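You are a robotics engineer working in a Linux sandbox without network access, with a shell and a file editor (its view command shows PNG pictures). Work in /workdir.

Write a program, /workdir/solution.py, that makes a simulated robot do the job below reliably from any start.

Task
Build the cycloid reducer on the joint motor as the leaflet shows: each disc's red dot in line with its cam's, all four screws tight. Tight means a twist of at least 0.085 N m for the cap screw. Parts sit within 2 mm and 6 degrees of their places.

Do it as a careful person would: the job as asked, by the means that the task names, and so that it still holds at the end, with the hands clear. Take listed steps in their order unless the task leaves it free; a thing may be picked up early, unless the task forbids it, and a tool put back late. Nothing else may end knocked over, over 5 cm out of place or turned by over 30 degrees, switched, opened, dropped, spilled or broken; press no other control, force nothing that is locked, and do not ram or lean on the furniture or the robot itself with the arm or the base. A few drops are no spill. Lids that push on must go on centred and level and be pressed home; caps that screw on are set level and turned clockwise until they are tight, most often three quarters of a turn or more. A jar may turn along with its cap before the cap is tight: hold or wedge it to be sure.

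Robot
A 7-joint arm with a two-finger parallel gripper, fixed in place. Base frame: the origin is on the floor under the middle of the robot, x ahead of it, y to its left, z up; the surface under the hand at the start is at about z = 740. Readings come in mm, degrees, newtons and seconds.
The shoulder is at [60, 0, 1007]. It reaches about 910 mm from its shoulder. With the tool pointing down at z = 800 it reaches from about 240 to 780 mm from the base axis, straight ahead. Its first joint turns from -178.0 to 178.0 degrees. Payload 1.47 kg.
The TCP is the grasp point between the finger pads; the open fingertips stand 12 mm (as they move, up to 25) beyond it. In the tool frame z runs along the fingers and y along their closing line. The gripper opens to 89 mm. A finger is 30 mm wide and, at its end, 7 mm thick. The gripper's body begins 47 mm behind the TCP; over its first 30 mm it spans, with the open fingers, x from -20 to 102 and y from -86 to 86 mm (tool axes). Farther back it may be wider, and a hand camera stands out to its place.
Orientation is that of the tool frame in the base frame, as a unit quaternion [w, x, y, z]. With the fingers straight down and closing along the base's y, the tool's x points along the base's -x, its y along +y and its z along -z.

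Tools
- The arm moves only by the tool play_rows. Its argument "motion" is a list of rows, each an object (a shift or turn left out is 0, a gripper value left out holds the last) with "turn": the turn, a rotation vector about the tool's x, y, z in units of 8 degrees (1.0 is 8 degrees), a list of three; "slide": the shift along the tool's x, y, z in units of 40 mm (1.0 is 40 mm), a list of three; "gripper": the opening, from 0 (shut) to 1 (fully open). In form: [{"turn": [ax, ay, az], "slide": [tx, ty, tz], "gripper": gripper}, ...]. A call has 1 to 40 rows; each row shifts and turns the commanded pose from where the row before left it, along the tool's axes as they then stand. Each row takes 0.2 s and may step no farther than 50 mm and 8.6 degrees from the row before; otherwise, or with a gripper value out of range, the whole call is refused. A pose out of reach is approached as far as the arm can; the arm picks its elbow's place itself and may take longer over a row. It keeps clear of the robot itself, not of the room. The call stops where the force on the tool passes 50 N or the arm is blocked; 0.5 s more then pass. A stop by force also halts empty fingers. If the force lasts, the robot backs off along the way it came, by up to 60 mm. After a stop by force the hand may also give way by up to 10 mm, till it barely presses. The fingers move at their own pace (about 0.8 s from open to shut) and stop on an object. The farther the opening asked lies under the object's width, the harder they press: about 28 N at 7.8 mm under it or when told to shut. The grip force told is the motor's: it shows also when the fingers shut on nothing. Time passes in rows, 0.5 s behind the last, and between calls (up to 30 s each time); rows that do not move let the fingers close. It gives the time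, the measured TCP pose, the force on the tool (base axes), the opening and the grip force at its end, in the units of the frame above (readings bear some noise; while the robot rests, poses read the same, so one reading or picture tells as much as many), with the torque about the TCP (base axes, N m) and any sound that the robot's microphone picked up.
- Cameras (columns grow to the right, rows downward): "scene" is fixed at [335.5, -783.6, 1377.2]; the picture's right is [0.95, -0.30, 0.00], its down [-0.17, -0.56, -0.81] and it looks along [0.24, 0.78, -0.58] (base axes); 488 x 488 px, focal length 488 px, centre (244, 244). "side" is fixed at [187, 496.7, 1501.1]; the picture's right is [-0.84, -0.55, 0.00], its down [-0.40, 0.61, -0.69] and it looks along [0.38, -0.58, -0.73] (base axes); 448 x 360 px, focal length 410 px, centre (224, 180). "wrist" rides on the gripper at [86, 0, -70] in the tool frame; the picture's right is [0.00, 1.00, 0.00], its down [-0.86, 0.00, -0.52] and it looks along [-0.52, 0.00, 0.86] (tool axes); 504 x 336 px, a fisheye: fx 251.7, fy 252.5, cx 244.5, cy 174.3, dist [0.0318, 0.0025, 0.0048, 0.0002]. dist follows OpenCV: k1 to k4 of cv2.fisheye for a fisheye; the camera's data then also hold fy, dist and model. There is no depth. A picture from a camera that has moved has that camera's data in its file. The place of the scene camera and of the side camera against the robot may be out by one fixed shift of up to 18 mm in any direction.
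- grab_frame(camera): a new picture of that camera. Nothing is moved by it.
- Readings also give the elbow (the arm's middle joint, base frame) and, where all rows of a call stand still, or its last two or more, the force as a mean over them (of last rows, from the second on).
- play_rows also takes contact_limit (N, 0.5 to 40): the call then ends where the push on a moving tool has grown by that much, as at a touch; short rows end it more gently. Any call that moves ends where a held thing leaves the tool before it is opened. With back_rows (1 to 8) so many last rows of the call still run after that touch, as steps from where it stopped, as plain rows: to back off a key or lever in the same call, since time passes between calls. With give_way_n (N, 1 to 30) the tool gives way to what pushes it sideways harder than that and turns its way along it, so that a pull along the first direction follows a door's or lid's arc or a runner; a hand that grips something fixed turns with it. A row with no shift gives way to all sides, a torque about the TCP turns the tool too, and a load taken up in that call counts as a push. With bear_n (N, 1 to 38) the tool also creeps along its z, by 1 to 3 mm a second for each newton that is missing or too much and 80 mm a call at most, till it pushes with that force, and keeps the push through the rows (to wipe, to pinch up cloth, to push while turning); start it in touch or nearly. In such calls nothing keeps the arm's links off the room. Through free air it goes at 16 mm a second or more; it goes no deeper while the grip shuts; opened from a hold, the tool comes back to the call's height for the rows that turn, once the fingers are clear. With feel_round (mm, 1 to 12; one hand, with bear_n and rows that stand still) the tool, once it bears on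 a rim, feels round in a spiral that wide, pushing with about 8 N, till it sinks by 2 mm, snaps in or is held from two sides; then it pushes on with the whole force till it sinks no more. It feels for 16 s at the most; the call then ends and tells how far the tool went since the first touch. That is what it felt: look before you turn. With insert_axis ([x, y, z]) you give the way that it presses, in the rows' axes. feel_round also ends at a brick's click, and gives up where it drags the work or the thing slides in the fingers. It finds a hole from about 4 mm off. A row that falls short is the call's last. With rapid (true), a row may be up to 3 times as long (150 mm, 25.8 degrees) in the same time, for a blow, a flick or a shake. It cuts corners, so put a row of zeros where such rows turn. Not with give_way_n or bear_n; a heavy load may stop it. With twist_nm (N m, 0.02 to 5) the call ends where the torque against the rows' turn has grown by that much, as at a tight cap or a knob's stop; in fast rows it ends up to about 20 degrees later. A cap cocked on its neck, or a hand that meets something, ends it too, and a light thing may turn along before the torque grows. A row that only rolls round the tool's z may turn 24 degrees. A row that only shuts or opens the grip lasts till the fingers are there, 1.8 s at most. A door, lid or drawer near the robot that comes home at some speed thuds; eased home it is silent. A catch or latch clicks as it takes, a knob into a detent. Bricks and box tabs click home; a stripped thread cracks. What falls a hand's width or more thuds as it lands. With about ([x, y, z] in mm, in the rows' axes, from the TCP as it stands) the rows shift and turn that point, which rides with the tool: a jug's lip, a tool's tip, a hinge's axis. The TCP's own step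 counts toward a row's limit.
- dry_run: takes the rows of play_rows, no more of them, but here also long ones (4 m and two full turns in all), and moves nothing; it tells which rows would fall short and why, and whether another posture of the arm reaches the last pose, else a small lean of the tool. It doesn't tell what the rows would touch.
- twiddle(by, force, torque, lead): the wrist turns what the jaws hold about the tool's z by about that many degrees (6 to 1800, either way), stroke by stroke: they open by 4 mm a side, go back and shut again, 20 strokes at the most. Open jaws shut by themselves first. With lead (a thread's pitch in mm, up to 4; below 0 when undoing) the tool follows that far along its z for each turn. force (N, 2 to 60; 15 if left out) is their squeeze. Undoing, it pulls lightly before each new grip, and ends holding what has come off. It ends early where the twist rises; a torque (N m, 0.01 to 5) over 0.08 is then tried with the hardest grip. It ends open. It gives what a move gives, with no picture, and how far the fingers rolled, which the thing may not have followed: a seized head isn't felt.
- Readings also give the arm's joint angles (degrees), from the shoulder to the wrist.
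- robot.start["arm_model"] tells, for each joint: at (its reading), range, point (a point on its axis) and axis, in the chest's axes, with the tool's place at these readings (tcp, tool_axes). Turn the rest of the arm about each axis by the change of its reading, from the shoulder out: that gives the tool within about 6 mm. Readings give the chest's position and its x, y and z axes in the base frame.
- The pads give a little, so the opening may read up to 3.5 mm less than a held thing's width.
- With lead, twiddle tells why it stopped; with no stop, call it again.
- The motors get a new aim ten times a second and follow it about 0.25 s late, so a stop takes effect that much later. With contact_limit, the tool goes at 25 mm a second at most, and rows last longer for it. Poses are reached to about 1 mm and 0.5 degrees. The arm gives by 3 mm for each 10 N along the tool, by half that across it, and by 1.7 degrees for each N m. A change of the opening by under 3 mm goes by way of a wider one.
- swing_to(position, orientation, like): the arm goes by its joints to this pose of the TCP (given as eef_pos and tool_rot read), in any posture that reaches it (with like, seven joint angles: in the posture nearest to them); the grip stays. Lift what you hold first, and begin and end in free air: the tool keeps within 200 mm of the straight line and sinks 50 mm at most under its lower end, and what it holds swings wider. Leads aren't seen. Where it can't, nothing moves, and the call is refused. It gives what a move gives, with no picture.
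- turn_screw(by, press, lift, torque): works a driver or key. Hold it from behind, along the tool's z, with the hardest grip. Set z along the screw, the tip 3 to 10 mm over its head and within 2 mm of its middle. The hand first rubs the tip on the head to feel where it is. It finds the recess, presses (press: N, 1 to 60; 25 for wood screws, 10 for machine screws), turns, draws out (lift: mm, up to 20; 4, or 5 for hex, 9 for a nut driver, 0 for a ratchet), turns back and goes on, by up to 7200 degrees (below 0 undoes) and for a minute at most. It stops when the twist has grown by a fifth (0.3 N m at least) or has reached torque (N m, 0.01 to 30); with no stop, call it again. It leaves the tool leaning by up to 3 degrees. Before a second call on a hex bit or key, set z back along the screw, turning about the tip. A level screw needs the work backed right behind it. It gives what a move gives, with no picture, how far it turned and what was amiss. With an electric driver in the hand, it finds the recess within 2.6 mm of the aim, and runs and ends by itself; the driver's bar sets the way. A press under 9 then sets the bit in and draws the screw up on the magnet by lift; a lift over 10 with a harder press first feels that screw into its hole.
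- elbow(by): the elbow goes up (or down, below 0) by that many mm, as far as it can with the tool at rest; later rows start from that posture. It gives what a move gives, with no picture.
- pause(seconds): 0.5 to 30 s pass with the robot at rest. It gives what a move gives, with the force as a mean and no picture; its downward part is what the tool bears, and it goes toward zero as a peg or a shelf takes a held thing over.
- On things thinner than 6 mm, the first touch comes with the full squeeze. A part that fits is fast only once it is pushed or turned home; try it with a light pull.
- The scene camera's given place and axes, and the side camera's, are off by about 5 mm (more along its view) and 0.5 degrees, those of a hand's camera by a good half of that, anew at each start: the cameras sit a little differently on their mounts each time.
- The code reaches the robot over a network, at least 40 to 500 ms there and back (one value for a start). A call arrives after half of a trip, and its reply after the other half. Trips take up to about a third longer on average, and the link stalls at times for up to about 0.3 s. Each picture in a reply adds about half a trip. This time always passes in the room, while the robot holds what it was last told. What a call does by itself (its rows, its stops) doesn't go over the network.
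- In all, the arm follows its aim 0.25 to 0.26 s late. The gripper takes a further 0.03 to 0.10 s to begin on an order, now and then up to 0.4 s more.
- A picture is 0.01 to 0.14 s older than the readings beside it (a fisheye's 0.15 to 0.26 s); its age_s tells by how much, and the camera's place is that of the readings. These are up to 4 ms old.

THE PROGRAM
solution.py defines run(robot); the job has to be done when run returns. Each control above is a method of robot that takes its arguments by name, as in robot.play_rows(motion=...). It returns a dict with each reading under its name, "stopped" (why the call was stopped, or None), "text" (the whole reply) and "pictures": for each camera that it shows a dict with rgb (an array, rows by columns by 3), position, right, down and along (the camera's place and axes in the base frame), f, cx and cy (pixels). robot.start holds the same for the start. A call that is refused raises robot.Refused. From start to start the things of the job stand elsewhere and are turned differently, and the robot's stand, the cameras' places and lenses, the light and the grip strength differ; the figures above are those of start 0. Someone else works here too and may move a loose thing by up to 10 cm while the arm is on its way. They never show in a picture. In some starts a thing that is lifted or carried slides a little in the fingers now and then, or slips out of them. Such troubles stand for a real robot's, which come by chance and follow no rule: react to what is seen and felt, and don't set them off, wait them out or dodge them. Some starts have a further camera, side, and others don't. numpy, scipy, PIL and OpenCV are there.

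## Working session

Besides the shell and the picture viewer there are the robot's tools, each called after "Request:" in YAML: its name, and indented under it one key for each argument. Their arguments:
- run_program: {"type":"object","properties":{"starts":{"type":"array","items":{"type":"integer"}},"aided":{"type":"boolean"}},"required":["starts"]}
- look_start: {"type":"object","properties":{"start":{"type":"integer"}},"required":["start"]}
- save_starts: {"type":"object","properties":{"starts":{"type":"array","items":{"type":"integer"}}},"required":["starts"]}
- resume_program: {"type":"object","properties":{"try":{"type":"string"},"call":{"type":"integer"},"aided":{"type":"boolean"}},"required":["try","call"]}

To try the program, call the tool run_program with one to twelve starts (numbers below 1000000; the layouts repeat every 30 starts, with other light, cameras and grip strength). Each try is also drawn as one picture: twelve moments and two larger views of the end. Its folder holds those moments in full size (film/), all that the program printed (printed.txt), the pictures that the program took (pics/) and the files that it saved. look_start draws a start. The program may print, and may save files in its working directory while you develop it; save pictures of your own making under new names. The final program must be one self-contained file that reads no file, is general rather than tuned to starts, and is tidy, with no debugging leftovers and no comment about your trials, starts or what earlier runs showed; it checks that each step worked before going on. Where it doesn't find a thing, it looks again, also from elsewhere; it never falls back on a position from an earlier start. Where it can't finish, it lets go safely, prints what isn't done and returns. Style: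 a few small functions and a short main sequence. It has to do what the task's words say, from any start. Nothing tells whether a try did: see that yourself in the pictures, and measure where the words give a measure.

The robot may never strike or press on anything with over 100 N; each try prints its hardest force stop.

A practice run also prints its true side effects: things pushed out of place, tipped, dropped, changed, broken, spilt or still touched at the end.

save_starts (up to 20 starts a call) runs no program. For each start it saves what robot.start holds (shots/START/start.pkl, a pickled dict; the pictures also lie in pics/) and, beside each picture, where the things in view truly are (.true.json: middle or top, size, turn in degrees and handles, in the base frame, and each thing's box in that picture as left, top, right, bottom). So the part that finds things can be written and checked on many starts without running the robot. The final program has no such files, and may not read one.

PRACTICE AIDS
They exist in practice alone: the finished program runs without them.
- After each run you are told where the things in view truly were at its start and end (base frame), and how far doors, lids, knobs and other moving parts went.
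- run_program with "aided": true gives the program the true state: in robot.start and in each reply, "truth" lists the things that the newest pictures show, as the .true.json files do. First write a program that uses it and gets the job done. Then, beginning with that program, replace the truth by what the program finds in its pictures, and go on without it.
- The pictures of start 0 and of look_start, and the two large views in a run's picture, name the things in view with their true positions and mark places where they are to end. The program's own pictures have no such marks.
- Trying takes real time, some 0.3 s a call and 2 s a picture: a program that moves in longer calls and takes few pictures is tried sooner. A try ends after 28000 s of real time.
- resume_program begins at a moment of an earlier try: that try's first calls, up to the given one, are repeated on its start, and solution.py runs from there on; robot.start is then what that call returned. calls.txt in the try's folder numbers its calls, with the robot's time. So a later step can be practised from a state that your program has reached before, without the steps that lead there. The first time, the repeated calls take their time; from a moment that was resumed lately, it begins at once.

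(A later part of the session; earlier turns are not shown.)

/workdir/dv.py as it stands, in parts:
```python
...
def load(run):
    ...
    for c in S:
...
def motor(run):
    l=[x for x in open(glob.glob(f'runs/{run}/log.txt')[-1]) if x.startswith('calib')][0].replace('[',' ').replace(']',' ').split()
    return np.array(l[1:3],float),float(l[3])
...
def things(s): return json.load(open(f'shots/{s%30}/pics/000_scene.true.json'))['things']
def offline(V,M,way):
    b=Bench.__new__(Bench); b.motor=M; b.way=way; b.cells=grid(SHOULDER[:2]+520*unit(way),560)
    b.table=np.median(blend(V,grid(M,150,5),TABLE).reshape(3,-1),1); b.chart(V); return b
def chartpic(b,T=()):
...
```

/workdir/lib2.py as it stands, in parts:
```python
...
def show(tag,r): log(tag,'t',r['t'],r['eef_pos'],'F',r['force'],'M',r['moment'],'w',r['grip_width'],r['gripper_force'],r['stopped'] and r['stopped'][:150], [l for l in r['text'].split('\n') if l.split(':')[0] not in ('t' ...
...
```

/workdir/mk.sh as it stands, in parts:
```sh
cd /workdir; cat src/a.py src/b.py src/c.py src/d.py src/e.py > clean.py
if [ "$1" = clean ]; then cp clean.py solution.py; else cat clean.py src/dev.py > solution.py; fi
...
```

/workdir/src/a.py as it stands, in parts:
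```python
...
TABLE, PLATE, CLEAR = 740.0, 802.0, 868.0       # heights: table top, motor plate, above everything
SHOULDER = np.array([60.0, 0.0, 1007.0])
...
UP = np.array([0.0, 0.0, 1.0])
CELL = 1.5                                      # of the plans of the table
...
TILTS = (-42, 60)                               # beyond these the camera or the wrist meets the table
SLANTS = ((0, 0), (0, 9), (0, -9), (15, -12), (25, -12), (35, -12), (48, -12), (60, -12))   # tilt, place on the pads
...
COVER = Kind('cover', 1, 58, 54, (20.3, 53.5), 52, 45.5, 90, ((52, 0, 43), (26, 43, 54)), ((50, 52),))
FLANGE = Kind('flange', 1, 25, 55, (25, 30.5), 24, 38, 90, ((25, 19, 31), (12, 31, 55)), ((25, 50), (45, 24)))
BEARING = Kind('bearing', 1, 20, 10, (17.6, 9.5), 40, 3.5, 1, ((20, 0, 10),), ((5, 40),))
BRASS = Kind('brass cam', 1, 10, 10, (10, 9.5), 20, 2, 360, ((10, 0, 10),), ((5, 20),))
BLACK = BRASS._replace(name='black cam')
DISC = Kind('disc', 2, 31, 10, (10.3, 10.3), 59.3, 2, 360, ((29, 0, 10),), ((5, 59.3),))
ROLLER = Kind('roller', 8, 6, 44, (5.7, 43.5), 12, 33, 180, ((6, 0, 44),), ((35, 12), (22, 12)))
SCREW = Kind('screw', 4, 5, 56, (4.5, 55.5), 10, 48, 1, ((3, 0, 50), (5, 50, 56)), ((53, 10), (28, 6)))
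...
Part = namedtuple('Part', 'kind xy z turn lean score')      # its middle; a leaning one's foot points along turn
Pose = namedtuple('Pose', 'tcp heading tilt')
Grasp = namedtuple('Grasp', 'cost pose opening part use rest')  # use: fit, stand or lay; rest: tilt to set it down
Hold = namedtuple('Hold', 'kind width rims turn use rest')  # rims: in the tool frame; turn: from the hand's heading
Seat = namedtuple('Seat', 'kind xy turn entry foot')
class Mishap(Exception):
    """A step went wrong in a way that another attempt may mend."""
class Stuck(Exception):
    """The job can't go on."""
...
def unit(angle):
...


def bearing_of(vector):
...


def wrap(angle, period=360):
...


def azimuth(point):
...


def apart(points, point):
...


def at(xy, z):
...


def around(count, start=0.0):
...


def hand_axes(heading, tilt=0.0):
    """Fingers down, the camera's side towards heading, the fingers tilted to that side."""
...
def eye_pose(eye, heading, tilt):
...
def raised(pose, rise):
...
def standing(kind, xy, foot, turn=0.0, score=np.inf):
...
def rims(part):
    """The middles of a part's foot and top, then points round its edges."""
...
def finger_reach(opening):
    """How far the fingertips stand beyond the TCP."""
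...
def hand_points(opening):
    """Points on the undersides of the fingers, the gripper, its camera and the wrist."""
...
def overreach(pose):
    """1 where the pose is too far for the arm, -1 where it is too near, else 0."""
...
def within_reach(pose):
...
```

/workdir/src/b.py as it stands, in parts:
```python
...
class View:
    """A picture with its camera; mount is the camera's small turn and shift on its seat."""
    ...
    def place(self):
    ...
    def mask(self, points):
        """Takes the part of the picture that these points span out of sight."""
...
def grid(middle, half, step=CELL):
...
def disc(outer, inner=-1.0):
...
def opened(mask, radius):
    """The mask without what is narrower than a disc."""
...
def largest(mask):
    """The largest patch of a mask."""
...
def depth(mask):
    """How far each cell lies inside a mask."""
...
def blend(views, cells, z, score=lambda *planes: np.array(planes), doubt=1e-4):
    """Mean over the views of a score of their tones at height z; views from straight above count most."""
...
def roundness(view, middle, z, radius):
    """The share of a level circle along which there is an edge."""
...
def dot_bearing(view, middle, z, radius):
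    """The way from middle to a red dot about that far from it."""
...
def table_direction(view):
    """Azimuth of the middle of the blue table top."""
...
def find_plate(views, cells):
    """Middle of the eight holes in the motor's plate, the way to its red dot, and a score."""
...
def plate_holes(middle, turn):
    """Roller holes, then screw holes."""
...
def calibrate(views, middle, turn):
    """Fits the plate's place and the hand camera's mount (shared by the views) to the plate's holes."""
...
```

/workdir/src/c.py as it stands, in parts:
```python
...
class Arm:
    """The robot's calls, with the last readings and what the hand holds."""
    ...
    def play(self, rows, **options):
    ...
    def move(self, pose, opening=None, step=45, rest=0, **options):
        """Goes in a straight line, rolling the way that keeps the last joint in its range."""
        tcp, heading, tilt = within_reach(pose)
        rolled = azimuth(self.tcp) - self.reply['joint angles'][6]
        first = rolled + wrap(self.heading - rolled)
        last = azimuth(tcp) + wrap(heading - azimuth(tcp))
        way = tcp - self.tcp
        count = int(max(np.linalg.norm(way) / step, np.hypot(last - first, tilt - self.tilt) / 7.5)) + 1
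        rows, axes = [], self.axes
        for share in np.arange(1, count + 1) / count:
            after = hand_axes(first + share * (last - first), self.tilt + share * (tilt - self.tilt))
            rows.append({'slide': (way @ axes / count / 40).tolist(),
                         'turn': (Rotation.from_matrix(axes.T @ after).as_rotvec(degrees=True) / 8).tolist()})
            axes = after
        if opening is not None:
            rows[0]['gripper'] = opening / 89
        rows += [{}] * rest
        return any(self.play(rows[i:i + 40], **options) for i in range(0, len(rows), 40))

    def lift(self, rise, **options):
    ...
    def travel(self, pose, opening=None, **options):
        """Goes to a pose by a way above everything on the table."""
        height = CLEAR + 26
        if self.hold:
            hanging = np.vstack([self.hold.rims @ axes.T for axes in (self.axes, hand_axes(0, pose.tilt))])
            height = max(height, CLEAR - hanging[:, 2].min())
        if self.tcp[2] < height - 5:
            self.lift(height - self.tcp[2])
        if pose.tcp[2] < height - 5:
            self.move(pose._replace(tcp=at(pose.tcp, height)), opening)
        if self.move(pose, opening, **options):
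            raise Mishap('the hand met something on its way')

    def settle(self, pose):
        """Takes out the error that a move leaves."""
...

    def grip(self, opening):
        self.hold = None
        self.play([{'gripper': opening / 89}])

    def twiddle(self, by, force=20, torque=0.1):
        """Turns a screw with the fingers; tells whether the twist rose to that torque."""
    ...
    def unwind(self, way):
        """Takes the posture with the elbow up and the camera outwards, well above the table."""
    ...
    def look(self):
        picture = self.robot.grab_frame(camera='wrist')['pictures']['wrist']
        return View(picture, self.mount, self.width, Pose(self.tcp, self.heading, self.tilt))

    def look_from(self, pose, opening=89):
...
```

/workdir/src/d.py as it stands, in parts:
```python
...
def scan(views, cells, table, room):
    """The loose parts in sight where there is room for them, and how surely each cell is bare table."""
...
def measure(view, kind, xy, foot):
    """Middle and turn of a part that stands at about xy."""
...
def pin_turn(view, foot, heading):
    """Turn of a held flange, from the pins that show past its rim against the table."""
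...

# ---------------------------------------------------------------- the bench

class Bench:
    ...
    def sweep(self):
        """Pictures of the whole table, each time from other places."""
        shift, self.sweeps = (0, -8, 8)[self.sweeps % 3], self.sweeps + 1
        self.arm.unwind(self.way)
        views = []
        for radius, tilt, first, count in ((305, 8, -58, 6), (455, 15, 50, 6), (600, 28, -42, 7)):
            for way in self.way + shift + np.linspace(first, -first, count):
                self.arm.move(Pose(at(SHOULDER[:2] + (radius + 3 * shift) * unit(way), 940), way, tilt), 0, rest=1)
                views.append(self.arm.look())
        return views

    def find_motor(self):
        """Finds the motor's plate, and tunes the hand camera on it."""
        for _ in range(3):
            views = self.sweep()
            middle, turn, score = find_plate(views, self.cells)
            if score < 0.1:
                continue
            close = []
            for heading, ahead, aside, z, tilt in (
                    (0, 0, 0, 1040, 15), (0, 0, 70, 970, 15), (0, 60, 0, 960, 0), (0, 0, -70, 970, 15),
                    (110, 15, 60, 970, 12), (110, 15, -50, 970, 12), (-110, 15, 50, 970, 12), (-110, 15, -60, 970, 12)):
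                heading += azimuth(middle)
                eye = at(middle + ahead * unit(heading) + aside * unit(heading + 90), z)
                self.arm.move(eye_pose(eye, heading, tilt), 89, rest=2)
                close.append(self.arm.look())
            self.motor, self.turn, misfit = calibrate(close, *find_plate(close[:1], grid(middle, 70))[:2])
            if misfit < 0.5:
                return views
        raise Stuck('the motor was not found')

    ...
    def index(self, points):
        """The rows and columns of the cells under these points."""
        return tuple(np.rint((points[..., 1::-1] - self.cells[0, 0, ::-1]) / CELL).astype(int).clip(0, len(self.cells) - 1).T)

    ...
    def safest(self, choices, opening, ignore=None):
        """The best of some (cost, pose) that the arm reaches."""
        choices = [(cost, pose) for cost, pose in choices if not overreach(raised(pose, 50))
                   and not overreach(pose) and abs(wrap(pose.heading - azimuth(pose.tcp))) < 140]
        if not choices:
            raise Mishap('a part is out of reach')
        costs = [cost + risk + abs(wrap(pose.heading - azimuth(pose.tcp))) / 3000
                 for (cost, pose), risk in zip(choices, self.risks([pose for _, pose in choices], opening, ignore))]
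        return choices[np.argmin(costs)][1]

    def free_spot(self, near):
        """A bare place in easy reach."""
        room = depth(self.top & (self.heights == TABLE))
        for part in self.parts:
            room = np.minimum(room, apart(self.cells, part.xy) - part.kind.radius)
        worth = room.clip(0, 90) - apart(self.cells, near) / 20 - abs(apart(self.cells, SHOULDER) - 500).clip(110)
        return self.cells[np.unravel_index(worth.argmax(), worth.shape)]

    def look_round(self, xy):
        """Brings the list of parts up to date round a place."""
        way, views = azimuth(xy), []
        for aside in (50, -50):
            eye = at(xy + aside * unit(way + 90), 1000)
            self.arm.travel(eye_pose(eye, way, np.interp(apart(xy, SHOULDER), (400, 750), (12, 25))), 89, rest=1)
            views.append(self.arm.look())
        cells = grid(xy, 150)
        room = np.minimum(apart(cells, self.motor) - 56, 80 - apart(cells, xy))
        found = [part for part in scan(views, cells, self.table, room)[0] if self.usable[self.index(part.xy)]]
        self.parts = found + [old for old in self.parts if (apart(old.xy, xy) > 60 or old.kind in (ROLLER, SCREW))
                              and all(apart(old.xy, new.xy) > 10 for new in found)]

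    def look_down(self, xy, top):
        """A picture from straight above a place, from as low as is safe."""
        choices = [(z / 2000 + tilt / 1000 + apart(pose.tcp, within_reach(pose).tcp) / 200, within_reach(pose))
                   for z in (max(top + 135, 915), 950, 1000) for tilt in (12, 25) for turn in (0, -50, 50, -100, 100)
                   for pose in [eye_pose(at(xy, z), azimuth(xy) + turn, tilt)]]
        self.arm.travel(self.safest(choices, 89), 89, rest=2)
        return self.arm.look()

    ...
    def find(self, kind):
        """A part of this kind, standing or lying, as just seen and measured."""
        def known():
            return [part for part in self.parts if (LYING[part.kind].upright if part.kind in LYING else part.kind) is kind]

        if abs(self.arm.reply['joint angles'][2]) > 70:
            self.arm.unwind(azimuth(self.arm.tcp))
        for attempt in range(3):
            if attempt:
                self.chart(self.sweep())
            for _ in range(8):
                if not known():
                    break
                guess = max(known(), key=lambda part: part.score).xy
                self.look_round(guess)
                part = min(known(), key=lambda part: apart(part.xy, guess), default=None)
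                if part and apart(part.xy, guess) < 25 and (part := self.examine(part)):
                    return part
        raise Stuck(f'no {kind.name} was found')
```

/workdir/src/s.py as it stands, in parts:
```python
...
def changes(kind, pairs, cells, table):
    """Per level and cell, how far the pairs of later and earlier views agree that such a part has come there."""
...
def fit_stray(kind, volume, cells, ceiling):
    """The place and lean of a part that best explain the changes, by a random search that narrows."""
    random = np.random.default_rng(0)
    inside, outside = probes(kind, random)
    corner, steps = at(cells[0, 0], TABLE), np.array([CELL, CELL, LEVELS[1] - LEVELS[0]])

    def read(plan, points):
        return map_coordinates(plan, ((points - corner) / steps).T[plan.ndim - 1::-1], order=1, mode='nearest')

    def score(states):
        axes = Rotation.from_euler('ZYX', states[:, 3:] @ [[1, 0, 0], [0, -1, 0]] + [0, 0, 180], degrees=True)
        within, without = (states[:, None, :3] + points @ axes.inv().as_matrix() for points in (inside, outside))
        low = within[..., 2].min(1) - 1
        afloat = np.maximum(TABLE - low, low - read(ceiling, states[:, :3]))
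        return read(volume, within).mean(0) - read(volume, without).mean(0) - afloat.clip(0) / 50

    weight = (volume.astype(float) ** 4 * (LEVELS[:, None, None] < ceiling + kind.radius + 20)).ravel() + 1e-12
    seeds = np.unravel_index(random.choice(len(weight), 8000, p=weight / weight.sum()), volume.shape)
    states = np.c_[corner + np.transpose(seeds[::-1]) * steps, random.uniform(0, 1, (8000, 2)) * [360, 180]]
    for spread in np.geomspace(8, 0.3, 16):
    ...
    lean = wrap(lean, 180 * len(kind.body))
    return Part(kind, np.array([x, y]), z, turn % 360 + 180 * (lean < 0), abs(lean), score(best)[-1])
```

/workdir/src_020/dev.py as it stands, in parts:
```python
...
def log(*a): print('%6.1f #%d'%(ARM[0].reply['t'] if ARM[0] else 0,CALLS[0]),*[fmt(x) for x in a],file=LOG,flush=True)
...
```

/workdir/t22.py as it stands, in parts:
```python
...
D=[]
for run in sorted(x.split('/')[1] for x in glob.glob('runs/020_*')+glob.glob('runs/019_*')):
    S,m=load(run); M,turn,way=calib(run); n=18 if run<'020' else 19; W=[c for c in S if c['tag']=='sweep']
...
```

View /workdir/v/a.png

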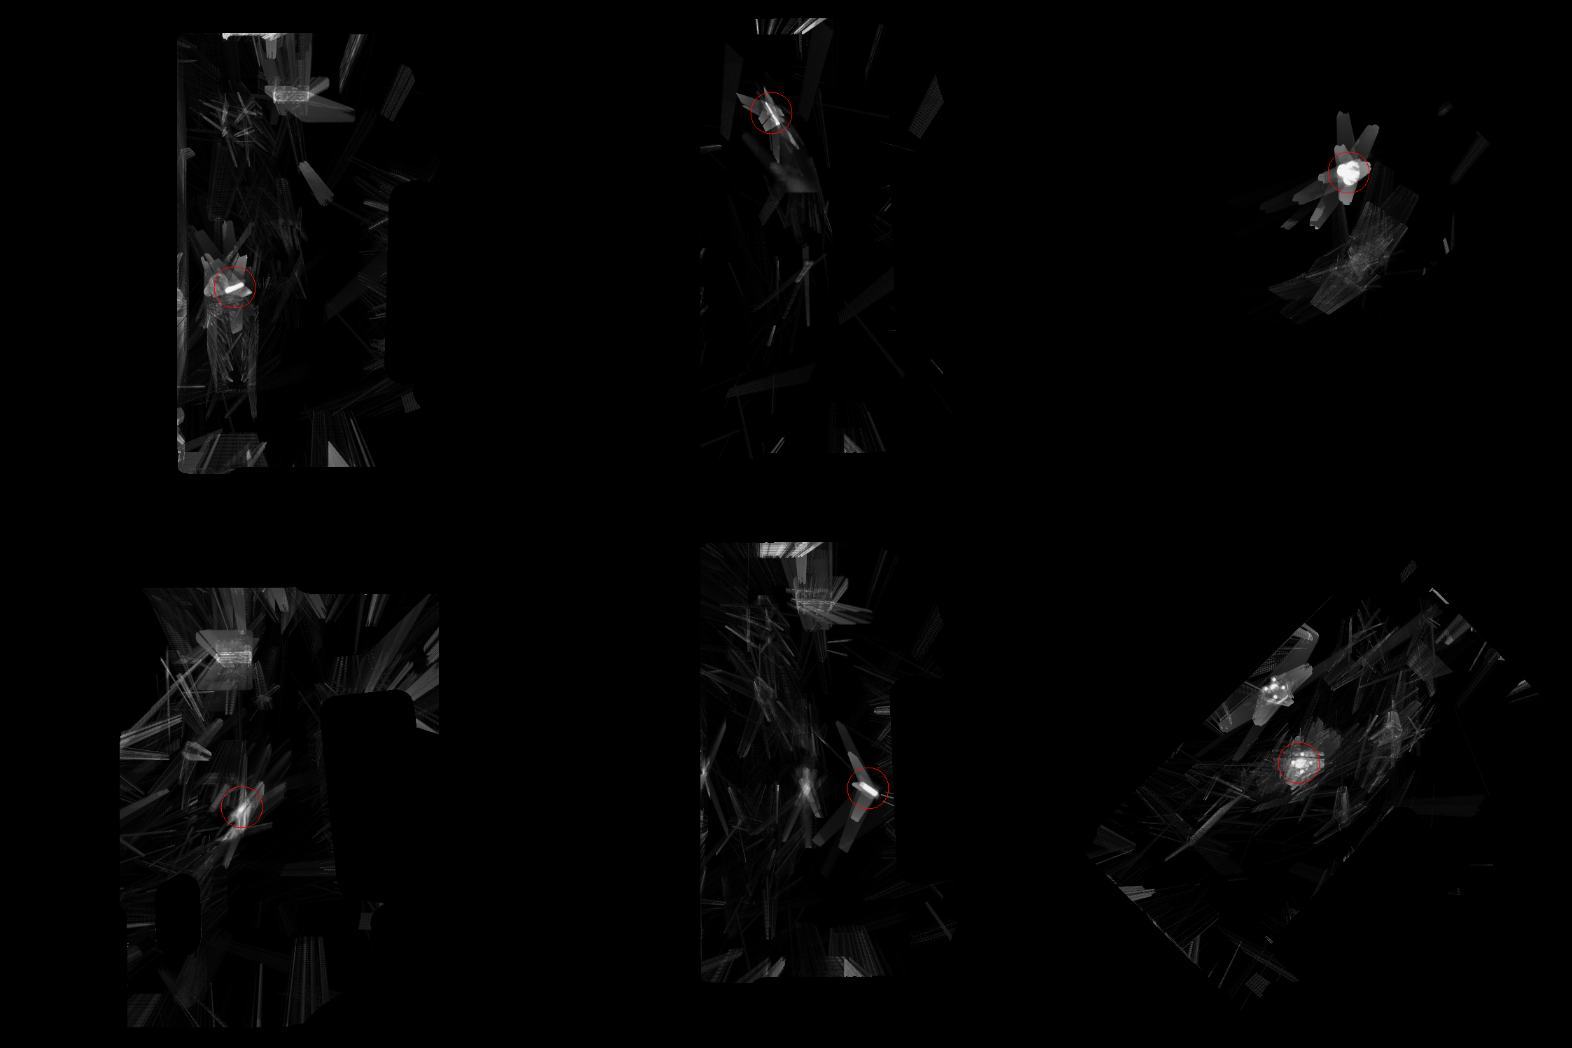

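```bash
cd /workdir && python3 - <<'E'
d=open('src/d.py').read(); c=open('src/c.py').read(); s=open('src/s.py').read()
i=d.index("# ---------------------------------------------------------------- the bench")
open('src/d.py','w').write(d[:i])
s="# ---------------------------------------------------------------- finding a part that has fallen\n\n"+s
s=s.replace('''    return Part(kind, np.array([x, y]), z, turn % 360 + 180 * (lean < 0), abs(lean), score(best)[-1])''','''    turn, lean = wrap(turn + 180 * (lean < 0)), abs(lean)
    level_rod = kind in (ROLLER, SCREW) and abs(lean - 89) < 8
    return Part(kind, np.array([x, y]), z, turn, 89 if level_rod else lean, score(best)[-1])''')
open('src/s.py','w').write(s)
c=c.replace('''        height = CLEAR + 26
        if self.hold:''','''        if abs(self.reply['joint angles'][2]) > 70 and not self.hold:
            self.unwind(azimuth(self.tcp))
        height = CLEAR + 26
        if self.hold:''')
c=c.replace("rows[0]['gripper'] = opening / 89","rows[0]['gripper'] = float(np.clip(opening / 89, 0, 1))")
c=c.replace('''    def grip(self, opening):''','''    def lower(self, pose, margin, step=4, limit=5):
        """Feels its way down to a pose, centring that far above it; tells whether it touched."""
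        if self.move(raised(pose, margin), step=5, contact_limit=5):
            return True
        self.settle(raised(pose, margin))
        return self.move(pose, step=step, contact_limit=limit)

    def grip(self, opening):''')
c=c.replace("self.play([{'gripper': opening / 89}])","self.play([{'gripper': max(opening, 0) / 89}])")
open('src/c.py','w').write(c)
E
cat > src/t.py <<'E'
# ---------------------------------------------------------------- the bench

class Bench:
    """What is known of the table: the motor, the heights of the fixed things, the parts, earlier pictures."""

    def __init__(self, arm):
        self.arm, self.sweeps, self.socket, self.built, self.motor_views = arm, 0, None, [], []
        self.way = table_direction(View(arm.robot.start['pictures']['scene'], np.zeros(6)))
        self.cells = grid(SHOULDER[:2] + 520 * unit(self.way), 560)
        self.table_views = self.find_motor()
        self.table = np.median(blend(self.table_views, grid(self.motor, 150, 5), TABLE).reshape(3, -1), 1)
        self.map_table(self.table_views)
        self.first_parts = list(self.parts)
        for view in self.table_views:
            view.mask(np.vstack([at(self.motor + 66 * around(12), z) for z in (PLATE, CLEAR - 8)]))

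    def sweep(self):
        """Pictures of the whole table, each time from other places."""
        shift, self.sweeps = (0, -8, 8, -4, 4)[self.sweeps % 5], self.sweeps + 1
        self.arm.unwind(self.way)
        return [self.arm.look_from(Pose(at(SHOULDER[:2] + (radius + 3 * shift) * unit(way), 940), way, tilt), 0)
                for radius, tilt, first, count in ((305, 8, -58, 6), (455, 15, 50, 6), (600, 28, -42, 7))
                for way in self.way + shift + np.linspace(first, -first, count)]

    def find_motor(self):
        """Finds the motor's plate, and tunes the hand camera on it."""
        for _ in range(3):
            views = self.sweep()
            middle, turn, score = find_plate(views, self.cells)
            if score < 0.1:
                continue
            close = []
            for heading, ahead, aside, z, tilt in (
                    (0, 0, 0, 1040, 15), (0, 0, 70, 970, 15), (0, 60, 0, 960, 0), (0, 0, -70, 970, 15),
                    (110, 15, 60, 970, 12), (110, 15, -50, 970, 12), (-110, 15, 50, 970, 12), (-110, 15, -60, 970, 12)):
                heading += azimuth(middle)
                eye = at(middle + ahead * unit(heading) + aside * unit(heading + 90), z)
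                self.arm.move(eye_pose(eye, heading, tilt), 89, rest=2)
                close.append(self.arm.look())
            self.motor, self.turn, misfit = calibrate(close, *find_plate(close[:1], grid(middle, 70))[:2])
            if misfit < 0.5:
                return views
        raise Stuck('the motor was not found')

    def room(self, cells):
        return np.minimum(apart(cells, self.motor) - 56, 870 - apart(cells, SHOULDER))

    def map_table(self, views):
        """Maps the table top and the heights of the racks, the leaflet, the key and the motor; lists the parts."""
        parts, bare = scan(views, self.cells, self.table, self.room(self.cells))
        open_table = largest(opened(bare > 0.3, 8))
        self.top = cv2.fillConvexPoly(0 * open_table, cv2.convexHull(cv2.findNonZero(open_table)), 1) > 0
        far = apart(self.cells, SHOULDER) > apart(self.motor, SHOULDER) + 60
        leaflet = largest(opened((open_table == 0) & far, 30))
        orange = blend(views, self.cells, 855, lambda light, warm, red: warm > self.table[1] + 0.5, 0.02) > 0.4
        key = largest(opened(orange & (depth(self.top) > 60), 5))
        self.usable = (depth(leaflet == 0) > 6) & (depth(~self.top) < 8)
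        self.parts = [part for part in parts if self.usable[self.index(part.xy)]]
        fixed = (bare < 0.3) & self.top
        for part in self.parts:
            fixed &= (part.kind is SCREW) | (apart(self.cells, part.xy) > apart(rims(part), part.xy).max() + 3)
        fixed = opened(fixed, 5)
        off_motor = abs((self.cells - self.motor) @ around(4, self.turn).T).max(2)
        self.heights = TABLE + np.max([
            np.where(off_motor < 70, 8, 25) * fixed, 1.5 * depth(leaflet), 125 * cv2.dilate(key, disc(10)),
            *(32 * fixed * (apart(self.cells, part.xy) < 35) for part in self.parts if part.kind is SCREW),
            (PLATE - TABLE) * (off_motor < 47), 92 * (off_motor < 6)], 0)

    def chart(self, views, cells):
        """The parts that these views show."""
        parts = scan(views, cells, self.table, self.room(cells))[0]
        return [part for part in parts if self.usable[self.index(part.xy)]]

    def index(self, points):
        """The rows and columns of the cells under these points."""
        steps = np.rint((points[..., 1::-1] - self.cells[0, 0, ::-1]) / CELL)
        return tuple(steps.astype(int).clip(0, len(self.cells) - 1).T)

    def forget(self, part):
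        self.parts = [other for other in self.parts if other is not part]

    def relief(self):
        """The heights with the loose and the built-in parts."""
        heights = self.heights
        for part in self.parts + self.built:
            reach = apart(rims(part), part.xy).max() if part.lean else part.kind.radius
            heights = np.maximum(heights, rims(part)[:, 2].max() * (apart(self.cells, part.xy) < reach))
        return heights

    def safest(self, choices):
        """Of some (cost, pose, opening, ...), the best that the arm reaches with the hand clear of everything."""
        heights, blur = self.relief(), np.vstack([radius * around(8, 15 * radius) for radius in (2, 4, 7)])

        def total(choice):
            cost, pose, opening = choice[:3]
            roll = abs(wrap(pose.heading - azimuth(pose.tcp)))
            if overreach(pose) or overreach(raised(pose, 50)) or roll > 140:
                return np.inf
            points = pose.tcp + hand_points(opening) @ hand_axes(pose.heading, pose.tilt).T
            hits = (heights[self.index(points[:, None, :2] + blur)] > np.maximum(points[:, 2] - 1, TABLE)).mean(0)
            return cost + roll / 3000 + hits.max() + hits.sum() / 50

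        best = min(choices, key=total, default=None)
        if best is None or total(best) == np.inf:
            raise Mishap('a part is out of reach')
        return best

    def free_spot(self, near):
        """A bare place in easy reach."""
        room = depth(self.top & (self.relief() == TABLE))
        worth = room.clip(0, 90) - apart(self.cells, near) / 20 - abs(apart(self.cells, SHOULDER) - 500).clip(110)
        return self.cells[np.unravel_index(worth.argmax(), worth.shape)]

    def look_round(self, xy):
        """Brings the list of parts up to date round a place."""
        way, tilt = azimuth(xy), np.interp(apart(xy, SHOULDER), (400, 750), (12, 25))
        views = [self.arm.look_from(eye_pose(at(xy + aside * unit(way + 90), 1000), way, tilt)) for aside in (50, -50)]
        cells = grid(xy, 150)
        room = np.minimum(self.room(cells), 80 - apart(cells, xy))
        found = [part for part in scan(views, cells, self.table, room)[0] if self.usable[self.index(part.xy)]]
        self.parts = found + [old for old in self.parts if all(apart(old.xy, new.xy) > 10 for new in found)
                              and (apart(old.xy, xy) > 60 or old.kind in (ROLLER, SCREW) and not old.lean)]

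    def look_down(self, xy, top):
        """A picture from straight above a place, from as low as is safe."""
        choices = [(z / 2000 + tilt / 1000 + apart(pose.tcp, within_reach(pose).tcp) / 200, within_reach(pose), 89)
                   for z in (max(top + 135, 915), 950, 1000) for tilt in (12, 25) for turn in (0, -50, 50, -100, 100)
                   for pose in [eye_pose(at(xy, z), azimuth(xy) + turn, tilt)]]
        return self.arm.look_from(self.safest(choices)[1])

    def examine(self, part):
        """The part as measured from close by, or None if it doesn't stand there."""
        if part.lean:
            return part
        kind, foot = part.kind, part.z - part.kind.height / 2
        view = self.look_down(part.xy, foot + kind.height)
        xy, turn = measure(view, kind, part.xy, foot)
        self.forget(part)
        if roundness(view, xy, foot + kind.rim[1], kind.rim[0]) > 0.4:
            self.parts.append(part._replace(xy=xy, turn=turn))
            return self.parts[-1]

    def find(self, kind):
        """A part of this kind, as just seen and measured."""
        def known():
            return [part for part in self.parts if part.kind is kind]

        for again in (False, True):
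            if again:
                self.parts = self.chart(self.sweep(), self.cells)
            for _ in range(6):
                if not known():
                    break
                guess = max(known(), key=lambda part: part.score).xy
                self.look_round(guess)
                part = min(known(), key=lambda part: apart(part.xy, guess), default=None)
                if part and apart(part.xy, guess) < 25 and (part := self.examine(part)):
                    return part
        raise Mishap(f'no {kind.name} was found')

    def note_motor(self):
        """Pictures of the motor as it is now, to compare later ones with."""
        way = azimuth(self.motor)
        self.motor_views = [self.arm.look_from(eye_pose(at(self.motor + 100 * unit(way + side), 1000), way, tilt))
                            for side, tilt in ((60, 12), (-60, 12), (180, 30))]

    def search(self, kind):
        """Takes the earlier pictures anew; gives a part of this kind that has come to lie amiss, if there is one."""
        self.arm.unwind(self.way)
        before = self.table_views + self.motor_views
        views = [self.arm.look_from(view.pose, view.opening) for view in before]
        self.parts = self.chart(views, self.cells)

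        def moved():
            return [part for part in self.parts if not part.lean
                    and all(apart(part.xy, first.xy) > 8 for first in self.first_parts if first.kind is part.kind)]

        for part in moved():
            self.examine(part)
        ceiling = cv2.dilate(np.float32(self.relief()), disc(15)) * self.usable
        for part in moved():
            ceiling *= apart(self.cells, part.xy) > part.kind.radius + 2
        stray = fit_stray(kind, changes(kind, zip(views, before), self.cells, self.table), self.cells, ceiling)
        if stray.score > 0.22:
            self.parts = [part for part in self.parts if part.kind is not kind or apart(part.xy, stray.xy) > 12]
            return stray


E
python3 - <<'E'
t=open('/workdir/src/t.py').read()
t=t.replace('''    def chart(self, views, cells):
        """The parts that these views show."""
        parts = scan(views, cells, self.table, self.room(cells))[0]
''','''    def chart(self, views, cells, room=np.inf):
        """The parts that these views show."""
        parts = scan(views, cells, self.table, np.minimum(self.room(cells), room))[0]
''').replace('''        room = np.minimum(self.room(cells), 80 - apart(cells, xy))
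        found = [part for part in scan(views, cells, self.table, room)[0] if self.usable[self.index(part.xy)]]
''','''        found = self.chart(views, cells, 80 - apart(cells, xy))
''')
open('/workdir/src/t.py','w').write(t)
E
cat > src/e.py <<'E'
# ---------------------------------------------------------------- handling

def grasp_pose(contact, width, heading, tilt, shift):
    """The pose that has the pads' ends, that far off their middle, at a point of a part."""
    pad = contact + 3 * np.sin(np.radians(tilt)) * UP
    return Pose(pad - hand_axes(heading, tilt) @ [shift, 0, finger_reach(width)], heading, tilt)


def upright_grasps(part, seat):
    """The ways to grip a part that stands; only a plain one from above, on a measured part, serves to fit it."""
    kind = part.kind
    headings = part.turn + np.linspace(0, 360, 14 if kind is DISC else 36, False)
    for (tilt, shift), (i, heading) in product(SLANTS[:-1], enumerate(headings)):
        contact, plain = part.xy, not (shift or part.lean)
        if kind is DISC and shift:
            contact = part.xy + (-1) ** i * 6.8 * unit(heading)
        elif kind is DISC:
            heading += 90
        if not plain or abs(wrap(seat.turn + heading - part.turn - azimuth(seat.xy), kind.period)) < 135:
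            pose = grasp_pose(at(contact, part.z - kind.height / 2 + kind.tips), kind.width, heading, tilt, shift)
            yield Grasp(0.3 * (shift != 0) + tilt / 400, pose, kind.width + 9,
                        part._replace(lean=0), 'fit' if plain else 'stand', tilt)


def tipped_grasps(part):
    """The ways to grip a part that has tipped over: best so that a swing of the hand stands it up."""
    kind, rod = part.kind, part.kind in (ROLLER, SCREW)
    middle = at(part.xy, part.z - min(kind.radius * 2 / 3, kind.height * 0.4, 8) - 1.5)
    reverse = part._replace(turn=part.turn + 180, lean=180 - part.lean)
    for part, (tilt, shift) in product([part, reverse] if len(kind.body) == 1 else [part], SLANTS):
        for (height, width), side in product(kind.waists, (1, -1)):
            upright = tilt - side * part.lean
            left = abs(upright - np.clip(upright, *TILTS))
            stands = left < 3 and height == kind.waists[0][0] if rod else left < 20
            contact = middle + (kind.height / 2 - height) * hand_axes(part.turn, part.lean)[:, 2]
            yield Grasp(0.3 * (not stands) + tilt / 400 + stands * left / 100,
                        grasp_pose(contact, width, part.turn + 90 - 90 * side, tilt, shift), width + 9, part,
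                        'stand' if stands else 'lay', np.clip(upright if stands else upright + 90 * side, *TILTS))
        if rod and abs(part.lean - 90) < 15:
            yield Grasp(0.4 + tilt / 400, grasp_pose(middle, kind.height, part.turn + 90, tilt, shift),
                        kind.height + 9, part, 'lay', tilt)


def pick(arm, bench, part, seat):
    """Grips a part where it is."""
    bench.forget(part)
    _, pose, opening, part, use, rest = bench.safest(tipped_grasps(part) if part.lean > 20 else upright_grasps(part, seat))
    kind, margin = part.kind, rims(part)[:, 2].max() + 5 - pose.tcp[2] + finger_reach(opening)
    arm.travel(raised(pose, margin + 35), opening)
    if arm.lower(pose, margin):
        if arm.tcp[2] > pose.tcp[2] + 6:
            raise Mishap(f'the fingers did not get down beside the {kind.name}')
        arm.lift(1.5)
    arm.grip(opening - 19)
    if abs(arm.width + 9 - opening) > (2.5 if use == 'fit' else 3.5):
        arm.grip(opening)
        raise Mishap(f'the grip missed the {kind.name}')
    if kind is SCREW and use == 'fit':
        bench.socket = part.xy
    if kind is DISC and use == 'fit':
        xy, turn = measure(arm.look(), kind, part.xy, TABLE)
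        part = part._replace(xy=xy, turn=turn)
    held = (rims(part) - arm.tcp) @ arm.axes
    held[:, 1] -= held[:2, 1].mean() * (kind is not DISC)
    arm.hold = Hold(kind, arm.width, held, part.turn - arm.heading, use, rest)
    if part.z < PLATE - 15 and apart(part.xy, bench.motor) < 70:
        outwards = at(25 * unit(bearing_of(part.xy - bench.motor)), 4)
        arm.move(Pose(arm.tcp + outwards, arm.heading, arm.tilt), step=4, contact_limit=8)


def set_down(arm, bench):
    """Stands or lays what the hand holds on a free place; a screw that can stand goes into the rack."""
    kind, width, held, _, use, rest = arm.hold
    racked = kind is SCREW and use != 'lay'
    spot, choices = bench.socket if racked else bench.free_spot(arm.tcp), []
    for heading in range(0, 360, 20):
        points = held @ hand_axes(heading, rest).T
        askew = abs(wrap(bearing_of(points[0] - points[1]) - azimuth(spot))) * (use == 'lay')
        tcp = at(spot - (points[:2].mean(0) if use == 'lay' else points[0])[:2], TABLE - points[:, 2].min())
        choices.append((askew / 1000, Pose(tcp + 16 * racked * UP, heading, rest), width + 12))
    pose = bench.safest(choices)[1]
    arm.travel(raised(pose, 70))
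    if racked:
        sink(arm, pose, 20)
    elif not arm.move(raised(pose, 12), step=5, contact_limit=4):
        arm.move(raised(pose, -10), step=2, contact_limit=3)
    arm.grip(width + 12)
    arm.lift(kind.height, step=10)
    bench.parts.append(standing(kind, spot, TABLE + 4 * racked))


def gather(arm, bench, seat):
    """Stands up on a free place whatever of this kind has fallen."""
    for _ in range(4):
        stray = bench.search(seat.kind)
        if not stray:
            return
        pick(arm, bench, stray, seat)
        set_down(arm, bench)


def fetch(arm, bench, seat):
    """Gets the part for a seat into a plain grip from above, by way of a free place if need be."""
    for _ in range(4):
        pick(arm, bench, bench.find(seat.kind), seat)
        if arm.hold.use == 'fit':
            break
        set_down(arm, bench)
    else:
        raise Mishap(f'the {seat.kind.name} could not be gripped from above')
    if seat.kind is FLANGE:
        spot, foot = bench.free_spot(arm.tcp), arm.hold.rims[0]
        arm.travel(Pose(at(spot + 45 * unit(azimuth(spot)), CLEAR + foot[2]), azimuth(spot), 0), rest=2)
        turn = pin_turn(arm.look(), arm.tcp + arm.axes @ foot, arm.heading)
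        arm.hold = arm.hold._replace(turn=turn - arm.heading)
    elif seat.kind is ROLLER:
        arm.hold = arm.hold._replace(turn=90)


def sink(arm, home, entry):
    """Lowers the held part into a seat that begins that far above home, easing it in; gives the gap left."""
    def gap():
        return arm.tcp[2] - home.tcp[2]

    start, down = np.inf, (-UP @ hand_axes(home.heading, home.tilt)).tolist()
    arm.lower(raised(home, -5), entry + 8, step=2)
    for _ in range(5):
        caught = gap()
        if 1.2 < caught < entry - 1.5:
            arm.play([{}] * 6, bear_n=9, give_way_n=1.5, insert_axis=down)
        if gap() > max(3, caught - 1):
            arm.play([{}] * 3, bear_n=10, feel_round=3, insert_axis=down)
        if gap() < 1.2 or gap() > start - 1 or apart(arm.tcp, home.tcp) > 4:
            break
        start = gap()
        arm.lift(-5 - start, step=2, contact_limit=5)
    return gap()


def insert(arm, seat):
    """Puts the held part on its seat, allowing for a slide in the fingers; gives the hand's pose there."""
    kind, foot, turn = arm.hold.kind, arm.hold.rims[0], arm.hold.turn
    way = azimuth(seat.xy)
    heading = way + wrap(seat.turn - turn - way, kind.period)
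    for twist in (0, 3, -3, 6, -6) if kind in (FLANGE, BRASS, BLACK) else (0, 0):
        home = Pose(at(seat.xy, seat.foot) - hand_axes(heading + twist) @ foot, heading + twist, 0)
        arm.travel(raised(home, CLEAR - seat.foot))
        if sink(arm, home, seat.entry - seat.foot) < 7.5:
            if apart(arm.tcp, home.tcp) < 2.5:
                return home
            break
        arm.lift(home.tcp[2] + seat.entry + 3 - seat.foot - arm.tcp[2], step=5)
    raise Mishap(f'the {kind.name} did not go in')


def square_cam(arm, grip, flat):
    """Leans the held disc, and so its cam, on the shaft's flat and slides it up and down: the cam turns true."""
    strokes = [{'slide': [0, 0, step / 40]} for step in (-2, -2, 2, 2) * 2]
    arm.play([{}] * 5 + strokes, bear_n=7, give_way_n=1, insert_axis=(at(-unit(flat), 0) @ arm.axes).tolist())
    arm.settle(grip)


def regrip(arm, kind, grip):
    """Takes hold of a part on its seat; tells whether it is there."""
    margin = kind.height - kind.tips + 6
    arm.travel(raised(grip, margin + 10), kind.width + 9)
    arm.lower(grip, margin)
    arm.grip(kind.width - 10)
    return abs(arm.width - kind.width) < 2.5 and arm.tcp[2] < grip.tcp[2] + 3


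def align(arm, bench, seat, home):
    """Lets go of a seated cam, disc or cover, looks, and grips it again till it is turned right."""
    kind, grip = seat.kind, home._replace(tcp=at(home.tcp, min(arm.tcp[2], home.tcp[2] + 1) + 0.5))
    for attempt in range(5):
        if kind is DISC:
            square_cam(arm, grip._replace(tcp=at(grip.tcp, arm.tcp[2])), bench.turn)
        arm.grip(kind.width + 9)
        view = bench.look_down(seat.xy, seat.foot + kind.height)
        xy, turn = measure(view, kind, seat.xy, seat.foot)
        error = wrap(turn - seat.turn, kind.period)
        cam_error = kind is DISC and wrap(dot_bearing(view, (xy + seat.xy) / 2, seat.foot + 10, 6.4) - seat.turn)
        if apart(xy, seat.xy) > 2:
            break
        if abs(error) < {DISC: 2, COVER: 0.8}.get(kind, 2.5) * (1 + attempt / 5) and abs(cam_error) < 3 + attempt / 2:
            return
        if not regrip(arm, kind, grip):
            break
        grip = grip._replace(heading=grip.heading - error)
        arm.move(grip)
    arm.grip(kind.width + 9)
    raise Mishap(f'the {kind.name} is not turned right')


def top_error(arm, seat):
    """Feels with the fingertips how much too high a part's top stands; -10 if nothing is there."""
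    kind, way = seat.kind, azimuth(seat.xy)
    opening = 0.73 * kind.width * (kind.width > 12)
    top = Pose(at(seat.xy, seat.foot + kind.height + finger_reach(opening)), way + wrap(seat.turn - way, 180), 0)
    arm.travel(raised(top, CLEAR + 3 - seat.foot - kind.height), opening, rest=2)
    arm.lower(raised(top, -10), max(15, seat.entry + 13 - seat.foot - kind.height), step=2, limit=3)
    return arm.tcp[2] - top.tcp[2]


def fit(arm, bench, seat):
    """Fetches a part, builds it in and feels that it is down, starting over after a mishap."""
    bench.note_motor()
    for attempt in range(8):
        try:
            if arm.hold:
                set_down(arm, bench)
            if attempt:
                gather(arm, bench, seat)
            fetch(arm, bench, seat)
            home = insert(arm, seat)
            if seat.kind is SCREW:
                arm.twiddle(720)
            elif seat.kind in (BRASS, BLACK, DISC, COVER):
                align(arm, bench, seat, home)
            else:
                arm.grip(seat.kind.width + 6)
            if not -8 < top_error(arm, seat) < 2:
                raise Mishap(f'the {seat.kind.name} is not down on its seat')
            bench.built.append(standing(seat.kind, seat.xy, seat.foot))
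            return
        except Mishap as mishap:
            print(f'Trying again: {mishap}.')
    raise Stuck(f'the {seat.kind.name} could not be fitted')


def tighten(arm, seat):
    """Turns a started screw with the fingers; tells whether it got tight with its head down."""
    grip = grasp_pose(at(seat.xy, seat.foot + SCREW.tips - 3), SCREW.width, azimuth(seat.xy), 0, 0)
    for _ in range(8):
        if not regrip(arm, SCREW, grip):
            arm.grip(SCREW.width + 9)
        elif arm.twiddle(1800):
            arm.twiddle(90, force=60, torque=0.14)
            if top_error(arm, seat) < -5:
                return True
    return False


def seats(motor, turn):
    """The leaflet's steps in their order; turn is the way to the red dot on the motor's plate."""
    holes, offset = plate_holes(motor, turn), 2 * unit(turn)
    return [Seat(BRASS, motor + offset, turn, 832, PLATE),
            Seat(DISC, motor + offset, turn, 812.4, PLATE),
            Seat(BLACK, motor - offset, turn + 180, 832, 812.4),
            Seat(DISC, motor - offset, turn + 180, 822.8, 812.4),
            *(Seat(ROLLER, hole, bearing_of(hole - motor), 822.4, 792) for hole in holes[[0, 4, 2, 6, 1, 5, 3, 7]]),
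            Seat(FLANGE, motor, turn, 822.4, 803.5),
            Seat(BEARING, motor, turn, 858.5, 834.5),
            Seat(COVER, motor, turn, 838, PLATE),
            *(Seat(SCREW, hole, turn, 846, PLATE) for hole in holes[[8, 10, 9, 11]])]


def run(robot):
    arm, bench, steps = Arm(robot), None, seats(np.zeros(2), 0)
    try:
        bench = Bench(arm)
        steps = seats(bench.motor, bench.turn)
        for seat in steps:
            fit(arm, bench, seat)
        loose = sum(not tighten(arm, seat) for seat in steps if seat.kind is SCREW)
        print(f'Not done: {loose} of the screws did not feel tight.' if loose else 'The reducer is built.')
    except (Stuck, Mishap, robot.Refused) as trouble:
        left = [seat.kind.name for seat in steps[len(bench.built) if bench else 0:]]
        print(f'Stopped: {trouble}. Not done:', ', '.join([*left, 'tightening the screws']))
        with suppress(Mishap, robot.Refused):
            if arm.hold:
                set_down(arm, bench)
    arm.grip(min(89, arm.width + 5))
    arm.lift(max(0, 1000 - arm.tcp[2]))
E
sed -i 's#src/d.py src/e.py#src/d.py src/s.py src/t.py src/e.py#' mk.sh; sed -i "s/'abcde'/'abcdste'/" dv.py
python3 - <<'E'
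s=open('/workdir/dv.py').read()
s=s.replace("def offline(V,M,way):\n    b=Bench.__new__(Bench); b.motor=M;","def offline(V,M,way,turn=0):\n    b=Bench.__new__(Bench); b.turn=turn; b.built=[]; b.motor=M;").replace("b.chart(V); return b","b.map_table(V); return b")
open('/workdir/dv.py','w').write(s)
E
cat > t25.py <<'E'
from dv import *
from collections import defaultdict
K={k.name.replace(' ','_'):k for k in (COVER,FLANGE,BEARING,BRASS,BLACK,DISC,ROLLER,SCREW)}; D=defaultdict(list)
for run in sorted(x.split('/')[1] for x in glob.glob('runs/020_*')):
    S,m=load(run)
    for l in open(f'runs/{run}/log.txt'):
        w=l.replace('[',' ').replace(']',' ').split()
        if len(w)>3 and w[2]=='find' and w[3] in K:
            k=K[w[3]]; xy=np.array(w[4:6],float); c=S[int(w[8])]; v=View(c,m,c['width']); f=TABLE+4*(k is SCREW)
            if k in (ROLLER,SCREW) and np.random.rand()>.3: continue
            p,_=measure(v,k,xy+[2,-2],f); D[k.name].append((round(roundness(v,p,f+k.rim[1],k.rim[0]),2),round(apart(p,xy),1),run[9:]))
for k,v in D.items(): print(k,len(v),[(float(a),float(b),c) for a,b,c in sorted(v)[:7]],max(x[1] for x in v))
E
sh mk.sh; python3 t25.py
```

```text
1067 clean.py
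brass cam 14 [(0.75, 0.0, '91'), (0.75, 0.0, '93'), (0.78, 0.1, '129'), (0.81, 0.0, '105'), (0.81, 0.1, '122'), (0.81, 0.2, '100'), (0.83, 0.0, '147')] 0.2
disc 33 [(0.56, 0.0, '127'), (0.58, 0.0, '100'), (0.61, 0.0, '129'), (0.61, 0.0, '91'), (0.61, 0.0, '93'), (0.67, 0.0, '147'), (0.67, 0.1, '100')] 0.1
black cam 18 [(0.61, 0.1, '94'), (0.72, 0.0, '94'), (0.75, 0.1, '121'), (0.75, 0.1, '121'), (0.78, 0.0, '105'), (0.78, 0.0, '105'), (0.81, 0.1, '98')] 0.1
roller 23 [(0.67, 0.1, '96'), (0.69, 0.0, '129'), (0.72, 0.0, '91'), (0.75, 0.1, '147'), (0.75, 0.1, '147'), (0.78, 0.0, '100'), (0.78, 0.0, '91')] 1.3
flange 14 [(0.28, 0.4, '96'), (0.31, 2.8, '96'), (0.33, 1.2, '96'), (0.33, 3.1, '96'), (0.42, 4.4, '96'), (0.94, 0.0, '91'), (0.94, 0.1, '127')] 4.4
bearing 11 [(0.47, 0.0, '91'), (0.47, 0.0, '94'), (0.5, 0.0, '93'), (0.61, 0.0, '147'), (0.67, 0.0, '147'), (0.72, 0.0, '129'), (0.72, 0.2, '147')] 0.2
cover 9 [(0.0, 0.1, '91'), (0.03, 0.1, '105'), (0.03, 0.1, '129'), (0.06, 0.0, '147'), (0.06, 0.0, '93'), (0.08, 0.2, '105'), (0.31, 0.0, '94')] 0.2
screw 8 [(0.86, 0.1, '94'), (0.94, 0.0, '93'), (0.97, 0.0, '93'), (1.0, 0.0, '105'), (1.0, 0.0, '147'), (1.0, 0.0, '93'), (1.0, 0.0, '93')] 0.1
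```

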